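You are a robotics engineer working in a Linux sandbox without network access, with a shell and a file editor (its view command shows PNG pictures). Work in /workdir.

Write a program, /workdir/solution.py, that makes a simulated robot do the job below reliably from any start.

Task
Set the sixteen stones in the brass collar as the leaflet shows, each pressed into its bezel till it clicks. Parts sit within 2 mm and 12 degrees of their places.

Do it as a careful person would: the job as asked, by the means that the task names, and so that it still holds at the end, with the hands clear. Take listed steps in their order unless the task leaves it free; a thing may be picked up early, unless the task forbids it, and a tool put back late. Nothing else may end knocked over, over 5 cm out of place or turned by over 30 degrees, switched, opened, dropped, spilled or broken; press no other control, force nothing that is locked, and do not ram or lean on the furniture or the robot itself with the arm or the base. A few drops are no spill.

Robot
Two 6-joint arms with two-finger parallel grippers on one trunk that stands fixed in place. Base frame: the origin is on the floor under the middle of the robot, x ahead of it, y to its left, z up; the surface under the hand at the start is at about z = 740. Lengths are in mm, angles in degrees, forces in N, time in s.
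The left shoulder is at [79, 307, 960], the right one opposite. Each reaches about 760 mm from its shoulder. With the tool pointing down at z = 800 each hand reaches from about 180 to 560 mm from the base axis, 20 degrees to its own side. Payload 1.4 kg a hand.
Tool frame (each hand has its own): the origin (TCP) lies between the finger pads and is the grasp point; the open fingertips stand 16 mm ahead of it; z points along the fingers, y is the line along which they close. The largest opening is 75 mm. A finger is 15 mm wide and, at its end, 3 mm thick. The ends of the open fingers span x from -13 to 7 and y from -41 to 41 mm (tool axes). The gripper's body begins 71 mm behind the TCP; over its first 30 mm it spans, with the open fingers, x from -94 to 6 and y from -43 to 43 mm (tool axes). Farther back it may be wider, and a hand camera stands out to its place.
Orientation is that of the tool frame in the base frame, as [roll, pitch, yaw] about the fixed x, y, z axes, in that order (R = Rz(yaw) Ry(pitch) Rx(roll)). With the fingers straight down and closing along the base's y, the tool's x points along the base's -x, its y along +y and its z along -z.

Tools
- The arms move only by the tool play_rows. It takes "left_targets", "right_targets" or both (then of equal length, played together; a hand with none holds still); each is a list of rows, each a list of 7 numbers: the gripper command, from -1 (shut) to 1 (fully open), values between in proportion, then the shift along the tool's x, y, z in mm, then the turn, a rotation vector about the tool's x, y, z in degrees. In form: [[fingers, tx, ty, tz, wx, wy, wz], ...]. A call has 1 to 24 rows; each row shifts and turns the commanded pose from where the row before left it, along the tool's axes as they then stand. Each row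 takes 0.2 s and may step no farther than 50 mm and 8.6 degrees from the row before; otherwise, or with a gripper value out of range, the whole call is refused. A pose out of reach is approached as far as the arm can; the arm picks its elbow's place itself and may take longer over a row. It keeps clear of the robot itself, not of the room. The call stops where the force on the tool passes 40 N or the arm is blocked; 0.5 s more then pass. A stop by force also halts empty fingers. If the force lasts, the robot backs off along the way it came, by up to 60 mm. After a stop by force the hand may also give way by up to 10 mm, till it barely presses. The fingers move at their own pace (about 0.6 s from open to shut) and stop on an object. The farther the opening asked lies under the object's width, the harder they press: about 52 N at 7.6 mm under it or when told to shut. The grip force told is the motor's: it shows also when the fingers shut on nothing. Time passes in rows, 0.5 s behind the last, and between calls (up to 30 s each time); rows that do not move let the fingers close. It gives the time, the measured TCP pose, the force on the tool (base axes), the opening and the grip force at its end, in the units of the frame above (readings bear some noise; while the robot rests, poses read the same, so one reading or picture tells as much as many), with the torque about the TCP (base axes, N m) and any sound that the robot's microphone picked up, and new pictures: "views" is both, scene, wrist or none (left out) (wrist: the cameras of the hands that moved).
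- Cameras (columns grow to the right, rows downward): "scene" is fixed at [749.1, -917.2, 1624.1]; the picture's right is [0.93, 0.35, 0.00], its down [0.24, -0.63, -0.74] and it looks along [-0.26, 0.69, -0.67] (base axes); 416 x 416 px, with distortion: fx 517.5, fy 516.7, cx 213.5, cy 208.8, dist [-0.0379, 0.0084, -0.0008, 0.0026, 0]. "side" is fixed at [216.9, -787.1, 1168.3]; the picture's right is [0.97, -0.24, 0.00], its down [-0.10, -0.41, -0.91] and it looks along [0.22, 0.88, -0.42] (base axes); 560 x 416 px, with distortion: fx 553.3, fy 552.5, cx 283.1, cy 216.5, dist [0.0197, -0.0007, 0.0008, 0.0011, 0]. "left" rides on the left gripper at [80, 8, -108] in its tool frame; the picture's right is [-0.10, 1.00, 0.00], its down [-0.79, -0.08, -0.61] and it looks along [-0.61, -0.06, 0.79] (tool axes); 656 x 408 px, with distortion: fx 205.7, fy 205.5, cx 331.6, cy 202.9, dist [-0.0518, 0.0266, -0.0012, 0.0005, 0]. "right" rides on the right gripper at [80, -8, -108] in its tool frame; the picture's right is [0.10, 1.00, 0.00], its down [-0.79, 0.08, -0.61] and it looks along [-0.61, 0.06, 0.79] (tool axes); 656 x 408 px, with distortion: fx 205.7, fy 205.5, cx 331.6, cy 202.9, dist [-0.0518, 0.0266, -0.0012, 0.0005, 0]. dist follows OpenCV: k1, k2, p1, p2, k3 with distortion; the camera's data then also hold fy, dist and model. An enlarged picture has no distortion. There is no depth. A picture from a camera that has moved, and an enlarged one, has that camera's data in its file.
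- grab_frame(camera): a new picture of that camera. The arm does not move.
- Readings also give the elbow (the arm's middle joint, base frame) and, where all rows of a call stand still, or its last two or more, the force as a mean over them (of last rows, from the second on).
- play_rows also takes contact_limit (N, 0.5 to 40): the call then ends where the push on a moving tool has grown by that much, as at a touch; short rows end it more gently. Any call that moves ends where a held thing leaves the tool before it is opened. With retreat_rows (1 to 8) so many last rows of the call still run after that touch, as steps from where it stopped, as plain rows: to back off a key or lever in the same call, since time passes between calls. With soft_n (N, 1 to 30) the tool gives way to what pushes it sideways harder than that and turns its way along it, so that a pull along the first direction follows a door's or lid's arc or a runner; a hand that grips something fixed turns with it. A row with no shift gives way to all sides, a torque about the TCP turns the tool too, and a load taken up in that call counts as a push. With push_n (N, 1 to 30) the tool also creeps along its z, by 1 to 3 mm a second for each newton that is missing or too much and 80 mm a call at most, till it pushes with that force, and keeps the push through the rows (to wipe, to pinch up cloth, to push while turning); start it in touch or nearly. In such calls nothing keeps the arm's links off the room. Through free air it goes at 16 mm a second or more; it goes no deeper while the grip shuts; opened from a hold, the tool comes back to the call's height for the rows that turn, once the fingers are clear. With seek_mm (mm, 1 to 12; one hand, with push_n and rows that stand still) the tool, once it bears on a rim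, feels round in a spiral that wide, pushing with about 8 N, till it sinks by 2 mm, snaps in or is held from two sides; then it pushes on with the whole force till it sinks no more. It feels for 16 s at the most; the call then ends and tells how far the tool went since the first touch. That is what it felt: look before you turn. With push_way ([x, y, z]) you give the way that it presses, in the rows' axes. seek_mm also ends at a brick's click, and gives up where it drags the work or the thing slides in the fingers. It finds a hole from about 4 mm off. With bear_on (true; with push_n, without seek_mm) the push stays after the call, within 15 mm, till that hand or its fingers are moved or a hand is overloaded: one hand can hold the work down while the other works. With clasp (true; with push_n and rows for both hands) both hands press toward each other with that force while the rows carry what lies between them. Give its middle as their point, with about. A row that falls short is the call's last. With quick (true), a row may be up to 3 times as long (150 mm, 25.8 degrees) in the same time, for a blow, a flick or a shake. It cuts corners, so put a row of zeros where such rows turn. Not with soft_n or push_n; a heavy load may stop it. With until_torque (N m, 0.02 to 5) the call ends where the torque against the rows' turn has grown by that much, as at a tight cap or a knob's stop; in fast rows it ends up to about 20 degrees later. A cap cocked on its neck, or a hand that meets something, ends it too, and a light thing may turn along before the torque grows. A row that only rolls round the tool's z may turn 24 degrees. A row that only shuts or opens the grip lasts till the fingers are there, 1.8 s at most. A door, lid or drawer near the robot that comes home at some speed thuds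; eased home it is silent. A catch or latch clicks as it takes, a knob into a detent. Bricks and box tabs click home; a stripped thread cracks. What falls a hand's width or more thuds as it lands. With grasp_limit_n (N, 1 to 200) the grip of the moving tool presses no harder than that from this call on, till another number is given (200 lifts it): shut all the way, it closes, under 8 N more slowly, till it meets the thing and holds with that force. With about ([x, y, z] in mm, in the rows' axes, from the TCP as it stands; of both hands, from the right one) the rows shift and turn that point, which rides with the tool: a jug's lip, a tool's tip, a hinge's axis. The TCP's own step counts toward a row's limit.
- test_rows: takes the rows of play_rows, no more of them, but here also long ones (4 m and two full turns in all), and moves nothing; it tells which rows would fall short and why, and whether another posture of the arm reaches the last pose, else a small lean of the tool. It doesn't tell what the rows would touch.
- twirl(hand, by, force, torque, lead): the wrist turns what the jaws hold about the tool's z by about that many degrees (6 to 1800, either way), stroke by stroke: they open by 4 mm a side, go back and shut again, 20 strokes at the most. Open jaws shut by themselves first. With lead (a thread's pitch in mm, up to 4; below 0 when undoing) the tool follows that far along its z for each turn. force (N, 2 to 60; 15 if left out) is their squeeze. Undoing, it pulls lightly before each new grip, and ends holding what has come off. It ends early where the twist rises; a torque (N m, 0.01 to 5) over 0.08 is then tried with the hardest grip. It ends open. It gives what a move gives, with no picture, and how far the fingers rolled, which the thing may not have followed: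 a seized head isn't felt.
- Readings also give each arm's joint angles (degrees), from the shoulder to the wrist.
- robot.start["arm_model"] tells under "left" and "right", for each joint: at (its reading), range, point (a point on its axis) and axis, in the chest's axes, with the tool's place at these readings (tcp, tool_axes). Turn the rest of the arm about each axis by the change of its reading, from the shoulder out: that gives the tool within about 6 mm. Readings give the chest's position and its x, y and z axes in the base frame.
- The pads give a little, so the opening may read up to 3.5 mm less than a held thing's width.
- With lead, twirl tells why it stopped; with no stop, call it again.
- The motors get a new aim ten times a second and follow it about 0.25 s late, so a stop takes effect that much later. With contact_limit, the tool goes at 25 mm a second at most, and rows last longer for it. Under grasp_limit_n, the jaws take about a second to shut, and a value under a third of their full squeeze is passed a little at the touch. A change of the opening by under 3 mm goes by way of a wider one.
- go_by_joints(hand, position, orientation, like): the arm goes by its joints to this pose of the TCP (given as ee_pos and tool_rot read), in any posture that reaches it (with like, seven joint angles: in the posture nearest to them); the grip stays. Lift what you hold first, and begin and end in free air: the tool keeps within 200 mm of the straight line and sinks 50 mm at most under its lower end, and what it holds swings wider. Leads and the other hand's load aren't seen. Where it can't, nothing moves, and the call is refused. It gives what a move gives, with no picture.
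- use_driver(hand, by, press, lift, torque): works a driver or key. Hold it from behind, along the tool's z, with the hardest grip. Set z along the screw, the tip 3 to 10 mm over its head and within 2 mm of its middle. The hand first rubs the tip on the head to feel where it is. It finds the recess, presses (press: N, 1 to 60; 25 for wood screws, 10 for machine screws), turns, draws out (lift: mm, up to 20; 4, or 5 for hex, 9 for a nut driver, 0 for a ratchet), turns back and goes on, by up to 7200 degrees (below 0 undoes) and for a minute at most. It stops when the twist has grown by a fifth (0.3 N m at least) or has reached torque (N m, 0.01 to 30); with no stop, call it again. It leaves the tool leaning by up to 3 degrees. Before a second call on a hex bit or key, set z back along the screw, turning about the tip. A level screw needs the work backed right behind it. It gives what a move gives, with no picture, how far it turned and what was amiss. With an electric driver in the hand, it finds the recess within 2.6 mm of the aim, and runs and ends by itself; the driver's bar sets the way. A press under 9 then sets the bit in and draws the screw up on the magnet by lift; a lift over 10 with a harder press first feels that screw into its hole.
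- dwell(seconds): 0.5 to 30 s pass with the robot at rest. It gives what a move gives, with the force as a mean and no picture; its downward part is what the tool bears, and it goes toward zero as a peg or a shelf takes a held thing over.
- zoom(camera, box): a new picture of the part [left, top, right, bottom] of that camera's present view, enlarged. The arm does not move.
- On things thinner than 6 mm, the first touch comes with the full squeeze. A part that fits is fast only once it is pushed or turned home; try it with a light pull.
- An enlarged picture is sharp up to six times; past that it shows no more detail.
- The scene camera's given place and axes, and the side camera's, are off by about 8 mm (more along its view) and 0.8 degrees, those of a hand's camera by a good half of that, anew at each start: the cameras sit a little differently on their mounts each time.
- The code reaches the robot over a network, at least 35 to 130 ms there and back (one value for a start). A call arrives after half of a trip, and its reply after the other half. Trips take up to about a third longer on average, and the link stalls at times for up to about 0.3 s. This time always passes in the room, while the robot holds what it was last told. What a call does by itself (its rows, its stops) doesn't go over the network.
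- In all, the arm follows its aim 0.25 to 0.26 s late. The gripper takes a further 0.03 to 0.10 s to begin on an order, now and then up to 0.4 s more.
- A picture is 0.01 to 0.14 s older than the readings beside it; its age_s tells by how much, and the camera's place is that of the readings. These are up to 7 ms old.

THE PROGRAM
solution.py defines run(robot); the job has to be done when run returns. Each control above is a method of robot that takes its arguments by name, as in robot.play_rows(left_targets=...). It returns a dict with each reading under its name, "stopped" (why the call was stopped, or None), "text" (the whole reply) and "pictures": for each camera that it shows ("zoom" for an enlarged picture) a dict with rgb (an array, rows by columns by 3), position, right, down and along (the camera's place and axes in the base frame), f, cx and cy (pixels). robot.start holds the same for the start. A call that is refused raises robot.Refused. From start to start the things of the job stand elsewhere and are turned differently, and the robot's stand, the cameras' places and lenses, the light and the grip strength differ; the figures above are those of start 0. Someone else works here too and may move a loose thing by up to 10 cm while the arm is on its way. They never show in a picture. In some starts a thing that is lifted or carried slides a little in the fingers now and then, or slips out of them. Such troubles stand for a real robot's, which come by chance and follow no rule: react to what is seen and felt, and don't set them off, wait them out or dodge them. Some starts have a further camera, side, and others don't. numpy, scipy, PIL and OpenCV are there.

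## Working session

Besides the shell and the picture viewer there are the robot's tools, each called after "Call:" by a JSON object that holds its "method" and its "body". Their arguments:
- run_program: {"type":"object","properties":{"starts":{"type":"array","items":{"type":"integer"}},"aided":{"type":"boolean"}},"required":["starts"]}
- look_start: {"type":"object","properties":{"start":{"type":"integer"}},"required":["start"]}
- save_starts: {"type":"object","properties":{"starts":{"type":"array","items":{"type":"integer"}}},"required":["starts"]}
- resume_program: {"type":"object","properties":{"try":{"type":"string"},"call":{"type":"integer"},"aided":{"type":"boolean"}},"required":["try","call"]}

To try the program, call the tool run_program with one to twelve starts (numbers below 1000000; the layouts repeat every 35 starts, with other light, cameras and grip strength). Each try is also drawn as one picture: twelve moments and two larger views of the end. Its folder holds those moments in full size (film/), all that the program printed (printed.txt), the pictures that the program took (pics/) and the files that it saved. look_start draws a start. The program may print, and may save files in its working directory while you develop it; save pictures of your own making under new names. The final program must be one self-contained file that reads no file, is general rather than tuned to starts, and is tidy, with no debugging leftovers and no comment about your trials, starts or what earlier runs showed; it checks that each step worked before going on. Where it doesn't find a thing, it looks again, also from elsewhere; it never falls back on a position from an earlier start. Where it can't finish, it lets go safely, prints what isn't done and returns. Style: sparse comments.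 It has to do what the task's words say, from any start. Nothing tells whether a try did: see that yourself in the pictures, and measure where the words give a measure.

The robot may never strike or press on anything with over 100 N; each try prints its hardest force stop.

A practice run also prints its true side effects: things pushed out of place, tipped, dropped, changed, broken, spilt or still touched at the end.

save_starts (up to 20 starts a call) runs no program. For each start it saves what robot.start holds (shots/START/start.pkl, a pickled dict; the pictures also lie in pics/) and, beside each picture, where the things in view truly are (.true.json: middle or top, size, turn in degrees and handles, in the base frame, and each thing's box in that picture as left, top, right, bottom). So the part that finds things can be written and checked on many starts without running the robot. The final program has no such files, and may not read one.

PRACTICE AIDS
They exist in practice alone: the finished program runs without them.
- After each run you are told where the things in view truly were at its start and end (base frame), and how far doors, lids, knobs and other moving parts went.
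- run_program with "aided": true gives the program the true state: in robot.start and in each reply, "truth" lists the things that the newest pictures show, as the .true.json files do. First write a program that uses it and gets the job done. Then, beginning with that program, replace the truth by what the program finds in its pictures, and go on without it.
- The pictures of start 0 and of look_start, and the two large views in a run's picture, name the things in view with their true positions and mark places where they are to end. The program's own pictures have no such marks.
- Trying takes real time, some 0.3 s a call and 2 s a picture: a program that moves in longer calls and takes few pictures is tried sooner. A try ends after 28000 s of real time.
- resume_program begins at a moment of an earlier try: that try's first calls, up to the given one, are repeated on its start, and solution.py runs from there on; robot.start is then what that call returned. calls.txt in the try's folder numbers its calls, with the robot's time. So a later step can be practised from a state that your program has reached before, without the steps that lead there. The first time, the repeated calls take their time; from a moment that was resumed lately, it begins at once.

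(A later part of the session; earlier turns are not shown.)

```bash
cd /workdir && cat src/a_model.py src/b_vision.py
```

```text
"""Sets the sixteen stones in the brass collar.

Places are given in the collar's frame: the origin is the middle of its ring on the
board, x leads away from the robot, z is up. A hand's frame has the tool's axes and its
origin between the fingertips, at their corner on the camera's side.
"""
import itertools
from dataclasses import dataclass

import cv2
import numpy as np
from scipy.optimize import approx_fprime, least_squares
from scipy.spatial.transform import Rotation
from scipy.special import softmax


# ---------------------------------------------------------------- geometry

def rot(vector):
    vector = np.array(vector, float)
    return Rotation.from_rotvec(vector.reshape(-1, 3), degrees=True).as_matrix().reshape(*vector.shape, 3)


def rot_about(axis, degrees):
    return rot(np.multiply.outer(degrees, np.eye(3)[axis]))


def rotvec(rotation):
    return Rotation.from_matrix(rotation).as_rotvec(degrees=True)


def frame(rotation=np.eye(3), position=(0, 0, 0)):
    rotation, position = np.asarray(rotation), np.asarray(position)
    pose = np.zeros(np.broadcast_shapes(rotation.shape[:-2], position.shape[:-1]) + (4, 4))
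    pose[..., :3, :3], pose[..., :3, 3], pose[..., 3, 3] = rotation, position, 1
    return pose


def raised(pose, height):
    return frame(position=(0, 0, height)) @ pose


def nudged(pose, step, pivot):
    """The pose shifted by step[:3] and turned by step[3:6] about a point."""
    turn = rot(step[3:6])
    return frame(turn, pivot + step[:3] - turn @ pivot) @ pose


def apply(pose, points):
    return points @ np.swapaxes(pose[..., :3, :3], -1, -2) + pose[..., None, :3, 3]


def circle(count):
    angles = np.arange(count) * 2 * np.pi / count
    return np.c_[np.cos(angles), np.sin(angles)]


def grid(*axes):
    return np.array(list(itertools.product(*axes)), float)


def unit(vectors):
    return vectors / np.linalg.norm(vectors, axis=-1, keepdims=True)


def pointing(heading, tilt):
    """Fingers down, camera looking along the heading, tips led forward by the tilt."""
    return rot_about(2, heading) @ rot_about(1, 180 - np.asarray(tilt))


def azimuth(vectors):
    return np.degrees(np.arctan2(vectors[..., 1], vectors[..., 0]))


def wrapped(degrees, period=360):
    return (degrees + period / 2) % period - period / 2


def tilt_of(pose):
    return np.degrees(np.arccos(np.clip(pose[..., 2, 2], -1, 1)))


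def flattened(pose):
    return frame(rot_about(2, azimuth(pose[..., :3, 0])), pose[..., :3, 3])


def on_board(pose, point):
    """The pose laid flat on the board, so that a point of it keeps its place as seen from above."""
    flat = flattened(pose)
    flat[:3, 3] = (flat[:3, 3] + apply(pose - flat, point)[0]) * [1, 1, 0]
    return flat


inv = np.linalg.inv
norm = np.linalg.norm


# ---------------------------------------------------------------- the kit

TABLE = -12.0
BOARD = np.array([[-165.0, -290.0], [95.0, 290.0]])
AREA = np.array([[-400.0, -450.0], [150.0, 450.0]])
EASEL = np.array([[100.0, -215.0], [400.0, 215.0]])
HALF_HEIGHT = 6.0
FLOOR, RIM = 1.5, 5.0
SYMMETRY = {'small': 0, 'large': 0, 'oval': 180, 'square': 90, 'teardrop': 360}
NORMALS = circle(48)


def level_at(points, margin=0.0):
    """Height of the table, or of the board, under points."""
    within = (points[..., :2] > BOARD[0] - margin) & (points[..., :2] < BOARD[1] + margin)
    return np.where(within.all(-1), 0, TABLE)


def outline(shape, margin=0.0):
    if shape == 'oval':
        points = NORMALS * np.square([10.8, 7]) / norm(NORMALS * [10.8, 7], axis=1, keepdims=True)
    elif shape == 'square':
        points = np.sign(NORMALS @ [[1, 1e-3], [-1e-3, 1]]) * 5 + NORMALS * 2.5
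    elif shape == 'teardrop':
        belly, point = NORMALS * 9.55 - [3.95, 0], np.where(NORMALS[:, 1:] > 0, [13.45, 1.5], [13.45, -1.5])
        points = np.where(((belly - point) * NORMALS).sum(1, keepdims=True) > 0, belly, point)
    else:
        points = NORMALS * (10 if shape == 'large' else 7.5)
    return points + NORMALS * margin


def stacked(*rings):
    return np.vstack([np.c_[ring, np.full(len(ring), z)] for ring, z in rings])


def stone_body(shape):
    wall = outline(shape)
    dome = [(wall * np.cos(angle), 7.9 + 4.3 * np.sin(angle)) for angle in np.radians([0, 19, 37, 55, 75])]
    return stacked((outline(shape, -1), 0), (wall, 1.1), *dome) - [0, 0, HALF_HEIGHT]


BODY = {shape: stone_body(shape) for shape in SYMMETRY}


def on_arc(radius, degrees):
    return radius * np.array([-np.cos(np.radians(degrees)), np.sin(np.radians(degrees))])


class Bezel:
    def __init__(self, shape, colour, radius, degrees):
        self.shape, self.colour, self.place = shape, colour, on_arc(radius, degrees)
        self.name = f'{shape} {colour} stone at {degrees} degrees'
        self.seat = frame(position=[*self.place, FLOOR + HALF_HEIGHT])
        self.cup = stacked((outline(shape, 3.25) + self.place, 1), (outline(shape, 1.7) + self.place, RIM))


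LEAFLET = (
    (('teardrop', 'teal', 116.5, [0]), ('large', 'red', 78, [0])),
    (('oval', 'blue', 112.5, [18, -18]), ('small', 'white', 78, [26, -26])),
    (('large', 'teal', 112.5, [36, -36]), ('square', 'blue', 78, [52, -52])),
    (('small', 'teal', 112.5, [72, -72]), ('oval', 'orange', 112.5, [54, -54]),
     ('small', 'red', 78, [78, -78])),
)
STEPS = [[Bezel(shape, colour, radius, angle) for shape, colour, radius, angles in step for angle in angles]
         for step in LEAFLET]
BEZELS = sum(STEPS, [])
CUPS = [bezel.cup for bezel in BEZELS]
SHAPES = {bezel.colour: sorted({other.shape for other in BEZELS if other.colour == bezel.colour}) for bezel in BEZELS}
COLLAR_MIDDLE = np.array([-70.0, 0.0, 0.0])


def collar_links():
    def strip(start, end, width):
        side = unit(end - start)[::-1] * [-width / 2, width / 2]
        corners = np.array([start + side, end + side, end - side, start - side])
        return stacked((corners, 0), (corners, 1.2))

    links = [strip(on_arc(r, a), on_arc(r, a + 6), 6.4)
             for r, span in ((78, 78), (112.5, 72)) for a in range(-span, span, 6)]
    links += [strip(on_arc(60, a), on_arc(78, a), 4.4) for a in range(-78, 79, 26)]
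    links += [strip(on_arc(78, a), on_arc(112.5, a), 4.4) for a in (-72, -54, 0, 54, 72)]
    return links + [stacked((NORMALS * 62, 0), (NORMALS * 62, 4), (NORMALS * 57, 10))]


LINKS = collar_links()


# ---------------------------------------------------------------- the robot's build

TIP = np.array([7.0, 0.0, 16.0])
WRIST = np.array([44.0, 0.0, 166.0])
SHOULDER, UPPER_ARM, FOREARM, WRIST_LINK, ELBOW_SET = 20.0, 264.0, 252.2, 74.1, 13.75
# depth behind the tip, width and thickness of a finger
FINGER = np.array([[0, 12, 3], [16, 27, 7.5], [40, 50, 26], [87, 101, 26]])


def forward(angles):
    """Tool pose in the frame of the arm's foot."""
    base, shoulder, elbow, wrist, yaw, roll = np.moveaxis(angles, -1, 0)
    pitch = 180 - shoulder - elbow - wrist
    slopes = np.radians(np.stack([shoulder, shoulder + elbow - ELBOW_SET, 180 - pitch], -1))
    lengths = [UPPER_ARM, FOREARM, WRIST_LINK]
    centre = np.stack([SHOULDER + np.sin(slopes) @ lengths, 0 * base, np.cos(slopes) @ lengths], -1)
    rotation = rot_about(1, -pitch) @ rot_about(0, yaw) @ rot_about(1, 180) @ rot_about(2, roll)
    return frame(rot_about(2, base)) @ frame(rotation, centre + rotation @ WRIST)


def inverse(tool):
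    """Joint angles for tool poses, and the reach that is left."""
    centre = tool[..., :3, 3] - tool[..., :3, :3] @ WRIST
    base = np.degrees(np.arctan2(centre[..., 1], centre[..., 0]))
    axes = rot_about(2, -base) @ tool[..., :3, :3]
    pitch = np.arctan2(axes[..., 0, 2], -axes[..., 2, 2])
    yaw = np.arcsin(np.clip(axes[..., 1, 2], -1, 1))
    roll = np.arctan2(axes[..., 1, 0], axes[..., 1, 1])
    out = norm(centre[..., :2], axis=-1) - SHOULDER - WRIST_LINK * np.sin(pitch)
    up = centre[..., 2] + WRIST_LINK * np.cos(pitch)
    span = np.hypot(out, up)
    bend = np.arccos(np.clip((span ** 2 - UPPER_ARM ** 2 - FOREARM ** 2) / (2 * UPPER_ARM * FOREARM), -1, 1))
    shoulder = np.arctan2(out, up) - np.arctan2(FOREARM * np.sin(bend), UPPER_ARM + FOREARM * np.cos(bend))
    angles = np.degrees(np.stack([np.radians(base), shoulder, bend, np.pi - pitch - shoulder - bend, yaw, roll], -1))
    return angles + [0, 0, ELBOW_SET, -ELBOW_SET, 0, 0], UPPER_ARM + FOREARM - span


def finger_pieces(gap):
    return [np.array([[-x, sign * (gap / 2 + y), -depth]
                      for depth, width, thickness in FINGER[i:i + 2] for x in (0, width) for y in (0, thickness)])
            for sign in (1, -1) for i in range(len(FINGER) - 1)]


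GRIPPER_BODY = grid((-110, -55, -15), (-45, -22, 0, 22, 45), (-80, -120))
CAMERA_BOX = grid((-12, 0, 12), (-23, -8, 8, 23), (-23, -11, 0)) @ rot_about(1, -37.5).T + [73, 0, -124]
WRIST_BOX = grid((-95, -10), (-40, 40), (-205,))
OUTERMOST = np.vstack([GRIPPER_BODY[[0, 1, 8, 9, 21, 29]], CAMERA_BOX[[0, 9, 24, 26, 33, 35]], WRIST_BOX])


# ---------------------------------------------------------------- pictures

DETAIL = 7.0


def camera_pose(picture):
    axes = np.column_stack([picture['right'], picture['down'], picture['along']])
    return frame(Rotation.from_matrix(axes).as_matrix(), picture['position'])


class View:
    """An undistorted picture with its camera's pose and the solids that hide parts of it."""

    def __init__(self, picture, pose, screens=()):
        self.rgb, self.f, self.pose = picture['rgb'], picture['f'], pose
        self.centre = np.array([picture['cx'], picture['cy']])
        self.hidden = self.cover(screens)

    def project(self, points, pose=None):
        pose = self.pose if pose is None else pose
        local = (points - pose[:3, 3]) @ pose[:3, :3]
        return local[..., :2] / np.maximum(local[..., 2:], 5) * self.f + self.centre

    def rays(self, pixels):
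        flat = (np.asarray(pixels, float) - self.centre) / self.f
        return unit(np.concatenate([flat, np.ones_like(flat[..., :1])], -1) @ self.pose[:3, :3].T)

    def on_level(self, pixels, z):
        rays = self.rays(pixels)
        return self.pose[:3, 3] + rays * (z - self.pose[2, 3]) / np.minimum(rays[..., 2:], -1e-3)

    def scale(self, point):
        return self.f / ((point - self.pose[:3, 3]) @ self.pose[:3, 2])

    def cover(self, solids):
        mask = np.zeros(self.rgb.shape[:2], np.uint8)
        for solid in solids:
            hull = cv2.convexHull(self.project(solid).astype(np.float32))
            cv2.fillConvexPoly(mask, np.round(hull * 8).astype(np.int32), 1, shift=3)
        return mask

    def closeup(self, point, span, relief=None):
        """What the camera would show, at DETAIL pixels to the millimetre, if it faced the point."""
        along = unit(point - self.pose[:3, 3])
        right = unit(np.cross(along, [0, 1e-3, 1]))
        size = int(span * DETAIL)
        lens = {'rgb': np.zeros((size, size, 3)), 'f': DETAIL * norm(point - self.pose[:3, 3]), 'cx': size / 2, 'cy': size / 2}
        near = View(lens, frame(np.column_stack([right, np.cross(along, right), along]), self.pose[:3, 3]))
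        rays = near.rays(np.stack(np.meshgrid(range(size), range(size)), -1))
        pixels = self.project(self.pose[:3, 3] + 100 * rays)
        near.rgb, near.hidden = sample(self.rgb, pixels), sample(self.hidden, pixels, 1)
        if relief:
            near.hidden |= relief.screens(self.pose[:3, 3], rays, point)
        return near


def sample(image, pixels, outside=None):
    border = {'borderMode': cv2.BORDER_REPLICATE} if outside is None else {'borderValue': outside}
    return cv2.remap(image, pixels.astype(np.float32), None, cv2.INTER_LINEAR, **border)


def blurred(image, sigma):
    return cv2.GaussianBlur(image.astype(np.float32), (0, 0), sigma)


def disc(size):
    return cv2.getStructuringElement(cv2.MORPH_ELLIPSE, (int(size) | 1,) * 2)


def peaks(slopes, offsets):
    """Where each row of slopes is highest, between its samples, and how high."""
    rows = np.arange(len(slopes))
    best = slopes[:, 1:-1].argmax(1) + 1
    before, top, after = (slopes[rows, best + step] for step in (-1, 0, 1))
    between = np.clip((before - after) / np.minimum(2 * (before - 2 * top + after), -1e-6), -1, 1)
    return offsets[best] + between * (offsets[1] - offsets[0]), top


def brassiness(rgb):
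    smooth = blurred(rgb, .8)
    return (smooth[..., 0] - smooth[..., 2]) / (smooth[..., 0] + smooth[..., 2] + 30)


def find_collar(view, guess, spread, turns):
    """Best match of the collar's plan round a guessed pose: the score and the pose."""
    pitch, half = 1.5, 150
    axis = np.arange(-half - spread, half + spread, pitch)
    ground = np.stack([*np.meshgrid(axis, axis), np.full((len(axis),) * 2, 2.0)], -1)
    pixels = view.project(apply(guess, ground))
    plan = np.clip(sample(brassiness(view.rgb), pixels, 0), 0, .25)
    best = (-1, guess)
    for turn in turns:
        pattern = np.zeros((int(2 * half / pitch),) * 2, np.float32)
        for solid in CUPS + LINKS:
            corners = ((solid @ rot_about(2, turn).T)[:, :2] + half) / pitch
            cv2.fillConvexPoly(pattern, np.round(cv2.convexHull(corners.astype(np.float32)) * 8).astype(np.int32), 1, shift=3)
        _, score, _, corner = cv2.minMaxLoc(cv2.matchTemplate(plan, blurred(pattern, 1), cv2.TM_CCOEFF_NORMED))
        if score > best[0]:
            best = score, guess @ frame(rot_about(2, turn), [*(np.array(corner) * pitch - spread), 0])
    return best


def align_to_collar(view, slack, stones=(), least=40, firmness=.1):
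    """Corrects the view's pose by the bezels' edges; returns their middle, or None if they don't fit."""
    brass = blurred(view.rgb, .8) @ np.float32([2, 0, -1.5]) / 400
    blocked = cv2.dilate(view.hidden | view.cover(stones), np.ones((7, 7), np.uint8)).astype(np.float32)
    start = view.pose
    if slack > 1:
        pad = int(slack * view.scale(COLLAR_MIDDLE)) + 2
        shape = view.cover(CUPS + LINKS)
        pattern = blurred(shape, 2) - blurred(shape, 10)
        seen = np.clip(brassiness(view.rgb), 0, .25)
        seen = cv2.copyMakeBorder((seen - blurred(seen, 10)) * (1 - blocked), *[pad] * 4, cv2.BORDER_CONSTANT)
        u, v = np.array(cv2.minMaxLoc(cv2.matchTemplate(seen, pattern, cv2.TM_CCORR))[3]) - pad
        middle = (np.array(view.rgb.shape[1::-1]) / 2)
        now, then = view.rays([middle + [u, v], middle])
        view.pose = nudged(view.pose, np.r_[0, 0, 0, np.degrees(np.cross(now, then))], view.pose[:3, 3])
    for reach in (10, 7, 5, 3, 3) if slack > 10 else (6, 3, 3):
        points, pixels, normals = [], [], []
        for cup in CUPS:
            flat = view.project(cup).astype(np.float32)
            rim = cv2.convexHull(flat, returnPoints=False)[:, 0]
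            along = np.roll(flat[rim], -1, 0) - np.roll(flat[rim], 1, 0) + 1e-6
            points.append(cup[rim]), pixels.append(flat[rim]), normals.append(unit(along[:, ::-1] * [1, -1]))
        points, pixels, normals = map(np.vstack, (points, pixels, normals))
        offsets = np.arange(-reach, reach + .1, .5)
        lines = pixels[:, None] + normals[:, None] * offsets[:, None]
        across = sample(brass, lines)
        found, strength = peaks(across[:, :-2] - across[:, 2:], offsets[1:-1])
        metal = sample(view.cover(CUPS + LINKS).astype(np.float32), lines[:, offsets > 2])
        good = (strength > .03) & (metal.max(1) < .5) & (sample(blocked, lines, 1).max(1) == 0)
        if good.sum() < least:
            break
        points, normals, edges = points[good], normals[good], (pixels + normals * found[:, None])[good]
        middle = points.mean(0)

        def misfit(step):
            pose = nudged(view.pose, step, middle)
            gaps = ((view.project(points, pose) - edges) * normals).sum(1)
            change = pose @ inv(start)
            return np.r_[np.arcsinh(gaps * 9 / reach) * reach / 9,
                         firmness * (apply(change, middle)[0] - middle) / 5, firmness * rotvec(change[:3, :3])]

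        fit = least_squares(misfit, np.zeros(6), max_nfev=12)
        view.pose = nudged(view.pose, fit.x, middle)
    else:
        view.quality = good.sum(), np.median(np.abs(fit.fun))  #D
        if np.median(np.abs(fit.fun)) < .45:
            return middle
    view.pose = start
    return None


def finger_ends(view):
    """The fingertips' outer edges on the plane of their near faces, for a view posed in the hand's frame."""
    light = blurred(view.rgb.max(2), .7)
    dark = light < (np.percentile(light, 30) + np.percentile(light, 1)) / 2
    _, labels = cv2.connectedComponents(dark.astype(np.uint8))
    widths = np.bincount(labels[-1])[1:]
    if (widths > 30).sum() < 2:
        return None
    eye, faces = view.pose[:3, 3], []
    for label in np.argsort(widths)[-2:] + 1:
        rays = view.rays(np.argwhere(labels == label)[:, ::-1])
        faces.append(eye - rays * eye[0] / rays[:, :1])
    ends = []
    for face, outer in zip(sorted(faces, key=lambda face: face[:, 1].mean()), (6, 94)):
        top = np.sort(face[:, 2])[-4:].mean()
        ends.append([0, np.percentile(face[face[:, 2] > top - 2.5, 1], outer), top])
    return np.array(ends)
```

```bash
cd /workdir && cat src/bb_stones.py src/c_arm.py
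```

```text
# ---------------------------------------------------------------- stones in pictures

EDGE_BIAS = 0.05
SOFT = .9


def tint(rgb, colour, scale):
    """Above 0 where a picture, at that many pixels to the millimetre, looks like such a stone."""
    red, green, blue = np.moveaxis(np.log(blurred(rgb, .6 + .1 * scale) + 12), -1, 0)
    warm, yellow = red - green, green - blue
    if colour == 'white':
        light = np.logaddexp(blue, red - 1.2)
        coarse = blurred(cv2.resize(light, None, fx=1 / scale, fy=1 / scale, interpolation=cv2.INTER_AREA), 1)
        ring = cv2.circle(np.zeros((35, 35), np.uint8), (17, 17), 17, 1)
        around = cv2.resize(cv2.erode(cv2.dilate(coarse, ring), np.ones((15, 15))), light.shape[::-1])
        return np.min([light - around - .07, .3 - yellow, yellow + .15, .22 - abs(warm)], 0)
    if colour == 'orange':
        return np.min([yellow - .64, .75 - warm, 2 * (warm - .14 - .1 * yellow)], 0)
    return {'red': warm - .4 - .3 * np.maximum(yellow, 0), 'teal': -warm - .35, 'blue': -yellow - .28}[colour]


def patches(mask, scale):
    """Centres and areas of the stone-sized patches of a mask."""
    mask = cv2.morphologyEx(mask.astype(np.uint8), cv2.MORPH_CLOSE, disc(2 * scale))
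    _, _, stats, centres = cv2.connectedComponentsWithStats(cv2.morphologyEx(mask, cv2.MORPH_OPEN, disc(6 * scale)))
    areas = stats[1:, cv2.CC_STAT_AREA] / scale ** 2
    return [(centre, area) for centre, area in zip(centres[1:], areas) if 50 < area < 1200]


def spot_stones(view):
    """Colours and rough places of what may be stones."""
    scale, found = 1.5, []
    ground = np.stack(np.meshgrid(*[np.arange(*span, 1 / scale) for span in AREA.T], [0.0]), -1)[:, :, 0]
    pixels = view.project(ground)
    plan = sample(view.rgb, pixels)
    seen = (sample(view.hidden, pixels, 1) == 0) & (unit(view.pose[:3, 3] - ground)[..., 2] > .5)
    seen &= (ground[..., :2] < EASEL[0]).any(-1) | (ground[..., :2] > EASEL[1]).any(-1)
    for colour in SHAPES:
        for centre, area in patches((tint(plan, colour, scale) > 0) & seen, scale):
            pixel = view.project(np.r_[AREA[0] + centre / scale, 0])
            place = view.on_level(pixel, HALF_HEIGHT)
            found.append((colour, place if level_at(place) == 0 else view.on_level(pixel, TABLE + HALF_HEIGHT)))
    return found


def best_loop(scores, stiffness):
    """One column for each row of a closed band, with high scores and few jumps."""
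    count, columns = len(scores), np.arange(scores.shape[1])
    jumps = stiffness * np.abs(columns[:, None] - columns) ** 1.5
    total, sources = np.zeros(len(columns)), []
    for row in np.vstack([scores[count // 2:], scores, scores[:count // 2]]):
        options = total - jumps
        sources.append(options.argmax(1))
        total = options.max(1) + row
    path = [total.argmax()]
    for source in sources[:0:-1]:
        path.append(source[path[-1]])
    return np.array(path[::-1][count - count // 2:][:count])


def hull_sides(pixels):
    corners = cv2.convexHull(pixels.astype(np.float32))[:, 0].astype(float)
    sides = np.roll(corners, -1, 0) - corners
    return corners, sides, unit(sides[:, ::-1] * [1, -1] + 1e-12)


def round_hull(pixels, values):
    """Values at even steps along the hull of their pixels, and the hull's normals there."""
    order = cv2.convexHull(pixels.astype(np.float32), returnPoints=False)[:, 0]
    corners = np.c_[pixels, values][np.r_[order, order[0]]]
    ends = np.r_[0, np.cumsum(norm(np.diff(corners[:, :2], axis=0), axis=1))]
    ring = np.column_stack([np.interp(np.linspace(0, ends[-1], 96, endpoint=False), ends, axis) for axis in corners.T])
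    return ring[:, 2:], unit((np.roll(ring, -2, 0) - np.roll(ring, 2, 0))[:, 1::-1] * [1, -1])


def edge_strength(lines):
    """For colours along outward lines; a shadow's far side grows lighter, and so counts less."""
    slopes = np.gradient(lines, axis=1)
    lighter = slopes.mean(2, keepdims=True)
    return norm(np.dstack([slopes - lighter, np.maximum(-2 * lighter, .3 * lighter)]), axis=2)


def trace(view, colour, guess, reach):
    """Points of a stone's outline in a close-up, within reach of the hull of guessed pixels."""
    ring, normals = round_hull(guess, guess)
    offsets = np.arange(-int(reach * DETAIL) - 2, int(reach * DETAIL) + 3.0)
    lines = ring[:, None] + normals[:, None] * offsets[:, None]
    free = sample(blurred(view.hidden, 2.5), lines, 1) < .02
    fine, coarse = (edge_strength(sample(np.log(blurred(view.rgb, sigma) + 25), lines)) for sigma in (.5, 3.5))
    edges = np.maximum(fine - SOFT * coarse, 0) * free
    inside = np.clip(sample(tint(view.rgb, colour, DETAIL), lines) / .1, -1, 1) * free
    inside = np.where(inside < 0, inside * np.interp(normals[:, 1:], (-.6, .2), (.4, .03)), inside)
    path = best_loop((np.sqrt(edges / .1) + np.cumsum(inside, 1) / DETAIL)[:, 2:-2], .12) + 2
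    rows, near = np.arange(len(path))[:, None], path[:, None] + np.arange(-2, 3)
    shift, strength = peaks(edges[rows, near], np.arange(-2.0, 3))
    return (ring + normals * (offsets[path] + shift)[:, None])[free[rows, near].all(1) & (strength > .008)]


def find_outline(view, colour, place, slack, relief=None):
    """A close-up of the patch of that colour that is nearest to a place, and its outline."""
    near = view.closeup(place, 2 * slack + 40)
    centres = [centre for centre, _ in patches((tint(near.rgb, colour, DETAIL) > 0) & (near.hidden == 0), DETAIL)]
    centre = min(centres, key=lambda centre: norm(centre - near.centre), default=None)
    if centre is None or norm(centre - near.centre) > slack * DETAIL:
        return None
    for _ in range(2):
        place = near.pose[:3, 3] + near.rays(centre) * norm(place - near.pose[:3, 3])
        near = view.closeup(place, 44, relief)
        edges = trace(near, colour, near.centre + circle(48) * 10.5 * DETAIL, 7)
        if len(edges) < 30:
            return None
        centre = (edges.min(0) + edges.max(0)) / 2
    edges = trace(near, colour, edges, 2)
    return (near, edges) if len(edges) >= 30 else None


def outline_gaps(view, edges, points):
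    """How far edge pixels lie outside the outline of a convex solid, in millimetres."""
    corners, _, normals = hull_sides(view.project(points))
    return (edges @ normals.T - (corners * normals).sum(1)).max(1) / DETAIL + EDGE_BIAS


def fit_outlines(outlines, shape, pose, turns, shifts):
    """Fits one turn, and a shift for each outline; the rows of turns and shifts are likely steps.

    Returns the mean pose and each outline's misfit.
    """
    def poses(amounts):
        turn = amounts[:len(turns)] @ turns
        return [nudged(pose, np.r_[part @ shifts, turn], pose[:3, 3])
                for part in amounts[len(turns):].reshape(len(outlines), -1)]

    def gaps(amounts):
        return [outline_gaps(*seen, apply(moved, BODY[shape])) for seen, moved in zip(outlines, poses(amounts))]

    def misfit(amounts):
        return np.concatenate(gaps(amounts) + [amounts * .15])

    amounts = np.zeros(len(turns) + len(shifts) * len(outlines))
    for scale in (1.0, .15):
        amounts = least_squares(misfit, amounts, lambda x: approx_fprime(x, misfit, .003), loss='cauchy',
                                f_scale=scale, max_nfev=12, ftol=1e-3).x
    return np.mean(poses(amounts), 0), np.array([.15 * np.log1p((part / .15) ** 2).mean() ** .5 for part in gaps(amounts)])


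def plainness(near, shape, pose, poses, sigma):
    """How sharply each point of a stone's outline shows at poses close to one pose, and the outline's normals."""
    solid, logs = apply(pose, BODY[shape]), np.log(blurred(near.rgb, sigma) + 25)
    ring, normals = round_hull(near.project(solid), solid)
    pixels = near.project(apply(poses @ inv(pose), ring))
    down, right = (sample(slope, pixels) for slope in np.gradient(logs - blurred(logs, 2 + 2 * sigma), axis=(0, 1)))
    x, y = normals.T[..., None]
    sharp = np.maximum(norm(right * x + down * y, axis=2) - norm(right * y - down * x, axis=2), 0)
    free = sample(blurred(near.hidden, 2.5), pixels, 1) < .05
    return np.where(free, sharp / (sharp + .012), .25), normals


def follow(view, stone, pose, doubt):
    """Finds a held stone by its edges, above or below where the picture should show it."""
    near, across = view.closeup(pose[:3, 3], 44), view.hand[:3, 1]
    turns = np.arange(-4, 5) * doubt * 1.5 if SYMMETRY[stone.shape] else [0]
    along, aside, turn = grid(np.arange(-6, 6.01, .12), np.arange(-.6, .61, .2), turns).T
    places = pose[:3, 3] + np.outer(along, np.cross(near.pose[:3, 2], across)) + np.outer(aside, across)
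    poses = frame(rot_about(2, turn) @ pose[:3, :3], places)
    merits, normals = plainness(near, stone.shape, pose, poses, .8)
    upper, lower = (np.maximum(merits[:, sign * normals[:, 1] > .4].mean(1) - .15, 0) for sign in (-1, 1))
    costs = np.minimum((along / doubt) ** 2 / 2, 5) + (aside / .4) ** 2 / 2 + (turn / doubt / 2) ** 2 / 2
    best = (70 * np.sqrt(upper * lower) - costs).argmax()
    draw(near, [apply(poses[best], BODY[stone.shape])])  #D
    follow.quality = upper[best], lower[best]  #D
    return poses[best]


def locate(view, stone, pose, relief, reach=11):
    """Finds a free stone by its edges, near a pose and turned alike; None if it isn't so."""
    near = view.closeup(pose[:3, 3], 34 + 2 * reach, relief)
    steps = grid(*[np.arange(-reach, reach + .1, .3)] * 2)
    poses = frame(position=steps @ near.pose[:3, :2].T) @ pose
    merits, normals = plainness(near, stone.shape, pose, poses, 1.3)
    sides = np.array([merits[:, normals @ way > .5].mean(1) for way in circle(6)])
    scores = np.sqrt(sides).mean(0) ** 2
    best = (scores - .004 * norm(steps, axis=1)).argmax()
    solid = apply(poses[best], BODY[stone.shape])
    coloured = (tint(near.rgb, stone.colour, DETAIL)[near.cover([solid]) > 0] > -.1).mean()
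    edges = trace(near, stone.colour, near.project(solid), .8)
    locate.quality = [scores[best], coloured, 1]  #D
    draw(near, [solid], edges)  #D
    if scores[best] < .45 or coloured < .04 or len(edges) < 30:
        return None
    fitted, (misfit,) = fit_outlines([(near, edges)], stone.shape, poses[best], np.array([[0, 0, 5.0]]), np.eye(3) * 2.5)
    locate.quality[2] = misfit  #D
    return fitted if misfit < .19 and norm((fitted - poses[best])[:3, 3]) < 9 else None


locate.quality = [0, 0, 0]  #D
def orientations(shape):
    tilts = [(tilt, way) for tilt in range(0, 181, 15)
             for way in np.linspace(0, 360, int(24 * np.sin(np.radians(tilt))) + 1, endpoint=False)]
    tilt, way, spin = np.array([(*lean, spin) for lean in tilts for spin in range(0, SYMMETRY[shape] or 1, 15)]).T
    return rot_about(2, way) @ rot_about(1, tilt) @ rot_about(2, spin)


def rough_misfits(view, edges, shape, rotations, place):
    """Compares the outline's extent in all directions with that of the stone, turned in those ways."""
    ways = circle(24)
    broken = np.maximum(*(norm(edges - np.roll(edges, step, 0), axis=1) for step in (1, -1))) > 3 * DETAIL
    whole = ~broken[(edges @ ways.T).argmax(0)]
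    ways = ways[whole] if whole.sum() > 6 else ways
    seen = (edges @ ways.T).max(0) / view.scale(place)
    extents = (BODY[shape][::2] @ (np.swapaxes(rotations, 1, 2) @ view.pose[:3, :2] @ ways.T)).max(1)
    return np.abs((extents - seen) @ (np.eye(len(ways)) - ways @ np.linalg.pinv(ways))).mean(1)


def meeting_point(outlines):
    """Where the lines of sight to the outlines' middles come nearest to each other."""
    weights, sums = 0, 0
    for view, edges in outlines:
        ray = view.rays((edges.min(0) + edges.max(0)) / 2)
        across = np.eye(3) - .98 * np.outer(ray, ray)
        weights, sums = weights + across, sums + across @ (view.pose[:3, 3] + ray * view.f / DETAIL)
    return np.linalg.solve(weights, sums)


def identify(outlines, colour):
    """The stone that best explains the outlines, or None, and its lead over any other reading."""
    outlines, results = list(filter(None, outlines)), []
    if len(outlines) < 2:
        return None, 0
    place = meeting_point(outlines)
    for shape in SHAPES[colour]:
        rotations = orientations(shape)
        costs = np.mean([rough_misfits(*seen, shape, rotations, place) for seen in outlines], 0)
        for _ in range(5):
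            best = rotations[costs.argmin()]
            if costs.min() < 1.2:
                pose, misfits = fit_outlines(outlines, shape, frame(best, place), np.eye(3) * 15, np.eye(3) * 4)
                results.append((np.log(misfits).sum() + .1 * (tilt_of(pose) > 10), shape, pose, misfits))
            costs[rotations[:, :, 2] @ best[:, 2] > .8] = 99
    if not results:
        return None, 0
    cost, shape, pose, misfits = min(results, key=lambda result: result[0])
    rivals = [other[0] for other in results if other[1] != shape or other[2][:3, 2] @ pose[:3, 2] < .8]
    log('   id', shape, round(tilt_of(pose)), misfits * 100, round(min(rivals, default=cost + 1) - cost, 2)) if VERBOSE else 0  #D
    if np.sort(misfits)[len(misfits) // 2] > .15:
        return None, 0
    return Stone(colour, shape, pose), min(rivals, default=cost + 1) - cost


class Stone:
    """A loose stone. One on the collar is vague: its place is known, the rest is a guess."""

    def __init__(self, colour, shape, pose, vague=False):
        self.colour, self.shape, self.pose, self.vague = colour, shape, pose, vague
        self.failed_grasps, self.staged = [], False
        if tilt_of(pose) < 10:
            self.pose = flattened(pose)

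    @property
    def place(self):
        return self.pose[:3, 3]

    def solid(self):
        return apply(self.pose, BODY[self.shape])

    def settle(self):
        """Takes the arm's errors out of the pose: the stone rests on the table or the board."""
        bottom = self.solid()[:, 2].min()
        edge = np.minimum(self.place[:2] - BOARD[0], BOARD[1] - self.place[:2])
        level = 0 if edge.min() > 6 or (edge.min() > -6 and bottom > TABLE / 2) else TABLE
        self.pose = raised(self.pose, level - bottom)
        outward = np.eye(3)[edge.argmin()] * np.sign(self.place - [*BOARD.mean(0), 0])
        for _ in range(12):
            if (self.solid()[:, 2] < level_at(self.solid()) - 1).any():
                self.pose = frame(position=outward * .5) @ self.pose


# ---------------------------------------------------------------- an arm

# joint offsets, shift and turn of the collar, shift and turn of the camera on its mount
ERROR_SIZES = np.array([1, 1, 1, 3, 3, 3, 30, 30, 3, 3, 6, 6, 6, .5, .5, .5])
SHAKE = np.array([.35, 1, -1, 1, 1, 1])
# degrees that the joints give way for a newton pressed down, by the lever in millimetres
GIVE = np.degrees(1e-3 / np.array([80, 80, 80, 16, 16, 16]))


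class Arm:
    def __init__(self, robot, side, collar):
        self.robot, self.side = robot, side
        self.sign = 1 if side == 'left' else -1
        self.foot = frame(position=np.array(robot.start['chest position']) + [60, 300 * self.sign, 0])
        self.collar, self.sightings, self.clicks, self.drift = collar, [], 0, np.zeros(3)
        self.take_reading(robot.start)
        self.aim = self.reading
        self.gap = self.reply[side + '_finger_gap']
        self.lens = robot.start['pictures'][side]
        self.given_mount = inv(self.foot @ self.aim) @ camera_pose(self.lens)
        self.tip_seen = apply(inv(self.given_mount), TIP)[0]
        self.adopt(np.zeros(len(ERROR_SIZES)))

    # -- what the readings mean

    def model(self, errors):
        world = inv(self.collar @ frame(rot_about(2, errors[9]), errors[6:9])) @ self.foot
        mount = frame(position=errors[10:13]) @ self.given_mount @ frame(rot(errors[13:16]))
        return errors[:6], world, mount

    def adopt(self, errors):
        self.errors = errors
        self.offsets, self.world, self.mount = self.model(errors)
        self.tip = frame(position=apply(self.mount, self.tip_seen)[0])
        self.eye = inv(self.tip) @ self.mount

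    def learn(self, view, middle):
        """Refits the joint and camera errors, given a view whose pose the collar has shown."""
        self.sightings.append((view.angles, view.pose, middle))
        angles, poses, middles = map(np.array, zip(*self.sightings))
        weights = 200 / np.maximum(norm(poses[:, :3, 3] - middles, axis=1, keepdims=True), 200)

        def misfit(errors):
            offsets, world, mount = self.model(errors)
            wrong = world @ forward(angles + offsets) @ mount @ inv(poses)
            shifts = apply(wrong, middles[:, None])[:, 0] - middles
            return np.r_[(np.c_[shifts, 3 * rotvec(wrong[:, :3, :3])] * weights).ravel() / .7, errors / ERROR_SIZES]

        fit = least_squares(misfit, self.errors, loss='soft_l1', x_scale=ERROR_SIZES, max_nfev=20)
        self.adopt(fit.x)
        self.residual = fit.fun[:-len(ERROR_SIZES)].reshape(-1, 6) * .7 / weights / [1, 1, 1, 3, 3, 3]  #D

    def take_reading(self, reply):
        rotation = Rotation.from_euler('xyz', reply[self.side + '_tool_rot'], degrees=True).as_matrix()
        self.reply, self.reading = reply, inv(self.foot) @ frame(rotation, reply[self.side + '_ee_pos'] + self.drift)
        self.listen(reply)

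    def listen(self, reply):
        self.clicks += any(line.startswith('heard') and 'snap' in line for line in reply['text'].splitlines())

    def hand_at(self, angles):
        return self.world @ forward(angles + self.offsets) @ self.tip

    def hand(self):
        return self.hand_at(inverse(self.reading)[0])

    def aimed_hand(self):
        return self.hand_at(inverse(self.aim)[0])

    def joints(self, hand):
        return inverse(inv(self.world) @ hand @ inv(self.tip))[0] - self.offsets

    def room(self, hand):
        """How far poses keep ahead of the robot's own plate and trunk."""
        x, _, z = np.moveaxis(apply(self.foot @ inv(self.world) @ hand, OUTERMOST), -1, 0)
        return (x - np.interp(z, (860, 900), (172, 125))).min(-1)

    def ease(self, hand):
        """How far poses lie within the arm's limits, in degrees; below 0 they are out of reach."""
        angles, spare = inverse(inv(self.world) @ hand @ inv(self.tip))
        base, shoulder, elbow, wrist, yaw, roll = np.moveaxis(angles - self.offsets, -1, 0)
        limits = [elbow - 34, 160 - elbow, 84 - abs(wrist), 80 - abs(yaw), 113 - abs(roll), 75 - abs(base),
                  self.room(hand) / 3]
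        return np.where(spare > 0, np.min(limits, 0), -99)

    def distance(self, hands):
        return np.abs(self.joints(hands) - inverse(self.aim)[0]).max(-1)

    def opening(self):
        return self.reply[self.side + '_finger_gap']

    def has_dropped(self):
        return 'left the tool' in (self.reply['stopped'] or '')

    # -- moving

    def play(self, path, rest=0, **options):
        """Runs through a list of joint angles; tells whether all of it was done."""
        grip, rows = float(np.clip(self.gap / 37.5 - 1, -1, 1)), []
        for angles in path:
            goal = forward(angles)
            shift, turn = goal[:3, 3] - self.aim[:3, 3], rotvec(self.aim[:3, :3].T @ goal[:3, :3])
            count = int(max(norm(shift) / 49.5, norm(turn) / 8.5)) + 1
            for _ in range(count):
                step = shift @ self.aim[:3, :3] / count
                rows.append([grip, *step.tolist(), *(turn / count).tolist()])
                self.aim = self.aim @ frame(rot(turn / count), step)
        rows += [[grip] + [0.0] * 6] * rest
        for first in range(0, len(rows), 24):
            self.take_reading(self.robot.play_rows(**{self.side + '_targets': rows[first:first + 24]}, **options))
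            hear(self)  #D
            if self.reply['stopped'] or 'out of reach' in self.reply['text']:
                log('  stop', self.side, self.reply['stopped'], [x[55:150] for x in self.reply['text'].split('\n') if 'reach' in x])  #D
                self.aim = self.reading
                return False
        return True

    def route(self, hands, pace=1.0):
        """Joint angles, row by row, for a smooth way from the present aim through the poses."""
        corners = [inverse(self.aim)[0]] + [self.joints(hand) for hand in hands]
        parts, dense = np.linspace(0, 1, 41)[1:], [corners[:1]]
        for start, end in zip(corners, corners[1:]):
            poses = self.hand_at(start + np.outer(parts, end - start))
            first, last = self.hand_at(np.array([start, end]))[:, :3, 3]
            line = first + np.outer(parts, last - first)
            if norm(last - first) < 80 and np.abs(end - start).max() < 25:
                poses[:, :3, 3] = line
            poses[:, 2, 3] = np.maximum(poses[:, 2, 3], line[:, 2])
            poses[:-1, 0, 3] -= np.minimum(self.room(poses[:-1]), 0)
            dense.append(self.joints(poses))
        dense = np.vstack(dense)
        tools = forward(dense)
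        steps = inv(tools[:-1]) @ tools[1:]
        cost = np.maximum(norm(steps[:, :3, 3], axis=1) / 45, norm(rotvec(steps[:, :3, :3]), axis=1) / 8)
        done = np.r_[0, np.cumsum(cost + 1e-9)]
        count = int(done[-1] * np.pi / 2 / pace + 2.5)
        marks = done[-1] * (1 - np.cos(np.pi * np.arange(1, count + 1) / count)) / 2
        return np.column_stack([np.interp(marks, done, joint) for joint in dense.T])

    def move(self, *hands, pace=1.0, rest=1, settle=0.0):
        """With settle, a fading shake of that many degrees frees the joints from their friction."""
        path = list(self.route(hands, pace))
        if settle:
            count = 6 + int(10 * settle)
            path += [path[-1] + SHAKE * settle * (1 - i / count) * (-1) ** i for i in range(count + 1)]
        done = self.play(path, 0 if settle else rest)
        if settle or norm(self.reading[:3, 3] - self.aim[:3, 3]) > 9:
            self.aim = self.reading
        return done

    def travel(self, goal, level=45.0, **options):
        """Up, across and down, with the fingertips at least that high on the way."""
        for ahead in (0, 30):
            here = frame(position=(ahead, 0, ahead / 4)) @ self.aimed_hand()
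            ways = [raised(pose, level - pose[2, 3]) for pose in (here, goal) if pose[2, 3] < level - 1]
            if self.move(*[here][:ahead], *ways, goal, **options) or self.distance(goal) < 6 or self.has_dropped():
                return

    def set_gap(self, gap, rest=2, **options):
        self.gap = gap
        return self.play([], rest, **options)

    def levers(self, point):
        """How a point that rides with the hand moves for a degree of each joint."""
        angles = inverse(self.reading)[0] + np.vstack([np.zeros(6), np.eye(6) * .01])
        places = apply(self.hand_at(angles), point)[:, 0]
        return (places[1:] - places[0]).T / .01

    def steer(self, point, goal, tolerance):
        """Brings a point of the hand to a goal, mostly by the wrist, whose joints stick least."""
        for _ in range(10):
            error = goal - apply(self.hand(), point)[0]
            if norm(error[:2]) < tolerance and abs(error[2]) < 1.8:
                return
            if norm((self.aim - self.reading)[:3, 3]) > 12 or self.has_dropped():
                break
            error[2] -= np.clip(error[2], -.8, .8)
            levers = self.levers(point) * [.15, .5, .1, 1, 1, 0]
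            step = levers.T @ np.linalg.solve(levers @ levers.T + np.eye(3) * .05, .7 * error)
            self.play([inverse(self.aim)[0] + step * [.15, .5, .1, 1, 1, 0]])
        log('   steer left', error)  #D

    def bear_down(self, shift, *forces):
        """Shifts the aim, then lays it so far below that the tips press with those forces, one after the other."""
        path = list(self.route([frame(position=shift) @ self.aimed_hand()]))
        give = -np.degrees(self.levers(np.zeros(3))[2]) * GIVE
        return self.play(path + [path[-1] + give * force for force in forces])

    # -- seeing

    def enlarge(self, local, width):
        """A picture about that many millimetres wide round a point that is given in the camera's frame."""
        size, f = np.array(self.lens['rgb'].shape[1::-1]), self.lens['f']
        box = size * np.clip(width * f / local[2] / size[0], 1 / 6, 1)
        centre = local[:2] / local[2] * f + [self.lens['cx'], self.lens['cy']]
        corner = np.clip(centre - box / 2, 0, size - box)
        reply = self.robot.zoom(camera=self.side, box=[int(v) for v in (*corner, *(corner + box))])
        self.listen(reply)
        note(reply)  #D
        return reply['pictures']['zoom']

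    def look(self, target, width):
        picture = self.enlarge(apply(inv(self.hand() @ self.eye), target)[0], width)
        reading = inv(self.foot) @ camera_pose(picture) @ inv(self.given_mount)
        self.drift, self.reading = self.drift + (reading - self.reading)[:3, 3], reading
        hand = self.hand()
        view = View(picture, hand @ self.eye,
                    [apply(hand, piece) for piece in finger_pieces(self.opening()) + [GRIPPER_BODY]])
        view.angles, view.hand = inverse(self.reading)[0], hand
        return view

    def viewpoints(self, target, distances):
        """Hand poses in reach that show a point clear of the fingers."""
        bearing = azimuth(target - self.world[:3, 3])
        options = grid(np.arange(-100, 101, 20) + bearing, range(-30, 46, 15), (-.6, 0, .6), (.15, .4), distances)
        heading, tilt, aside, ahead, distance = options.T
        rotations = pointing(heading, tilt)
        spot = self.eye[:3, 3] + unit(np.c_[-ahead, aside, np.ones_like(ahead)]) * distance[:, None]
        hands = frame(rotations, target - np.einsum('nij,nj->ni', rotations, spot))
        points = apply(hands, np.vstack(finger_pieces(75) + [GRIPPER_BODY, CAMERA_BOX]))
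        clear = (points[..., 2].min(1) > 44) & (points[..., 0].max(1) < 70)
        own = (hands[:, 0, 3] - self.world[0, 3] > 170) & (self.sign * (hands[:, 1, 3] - self.world[1, 3]) > -420)
        return hands[clear & own & (self.ease(hands) > 3)]
```

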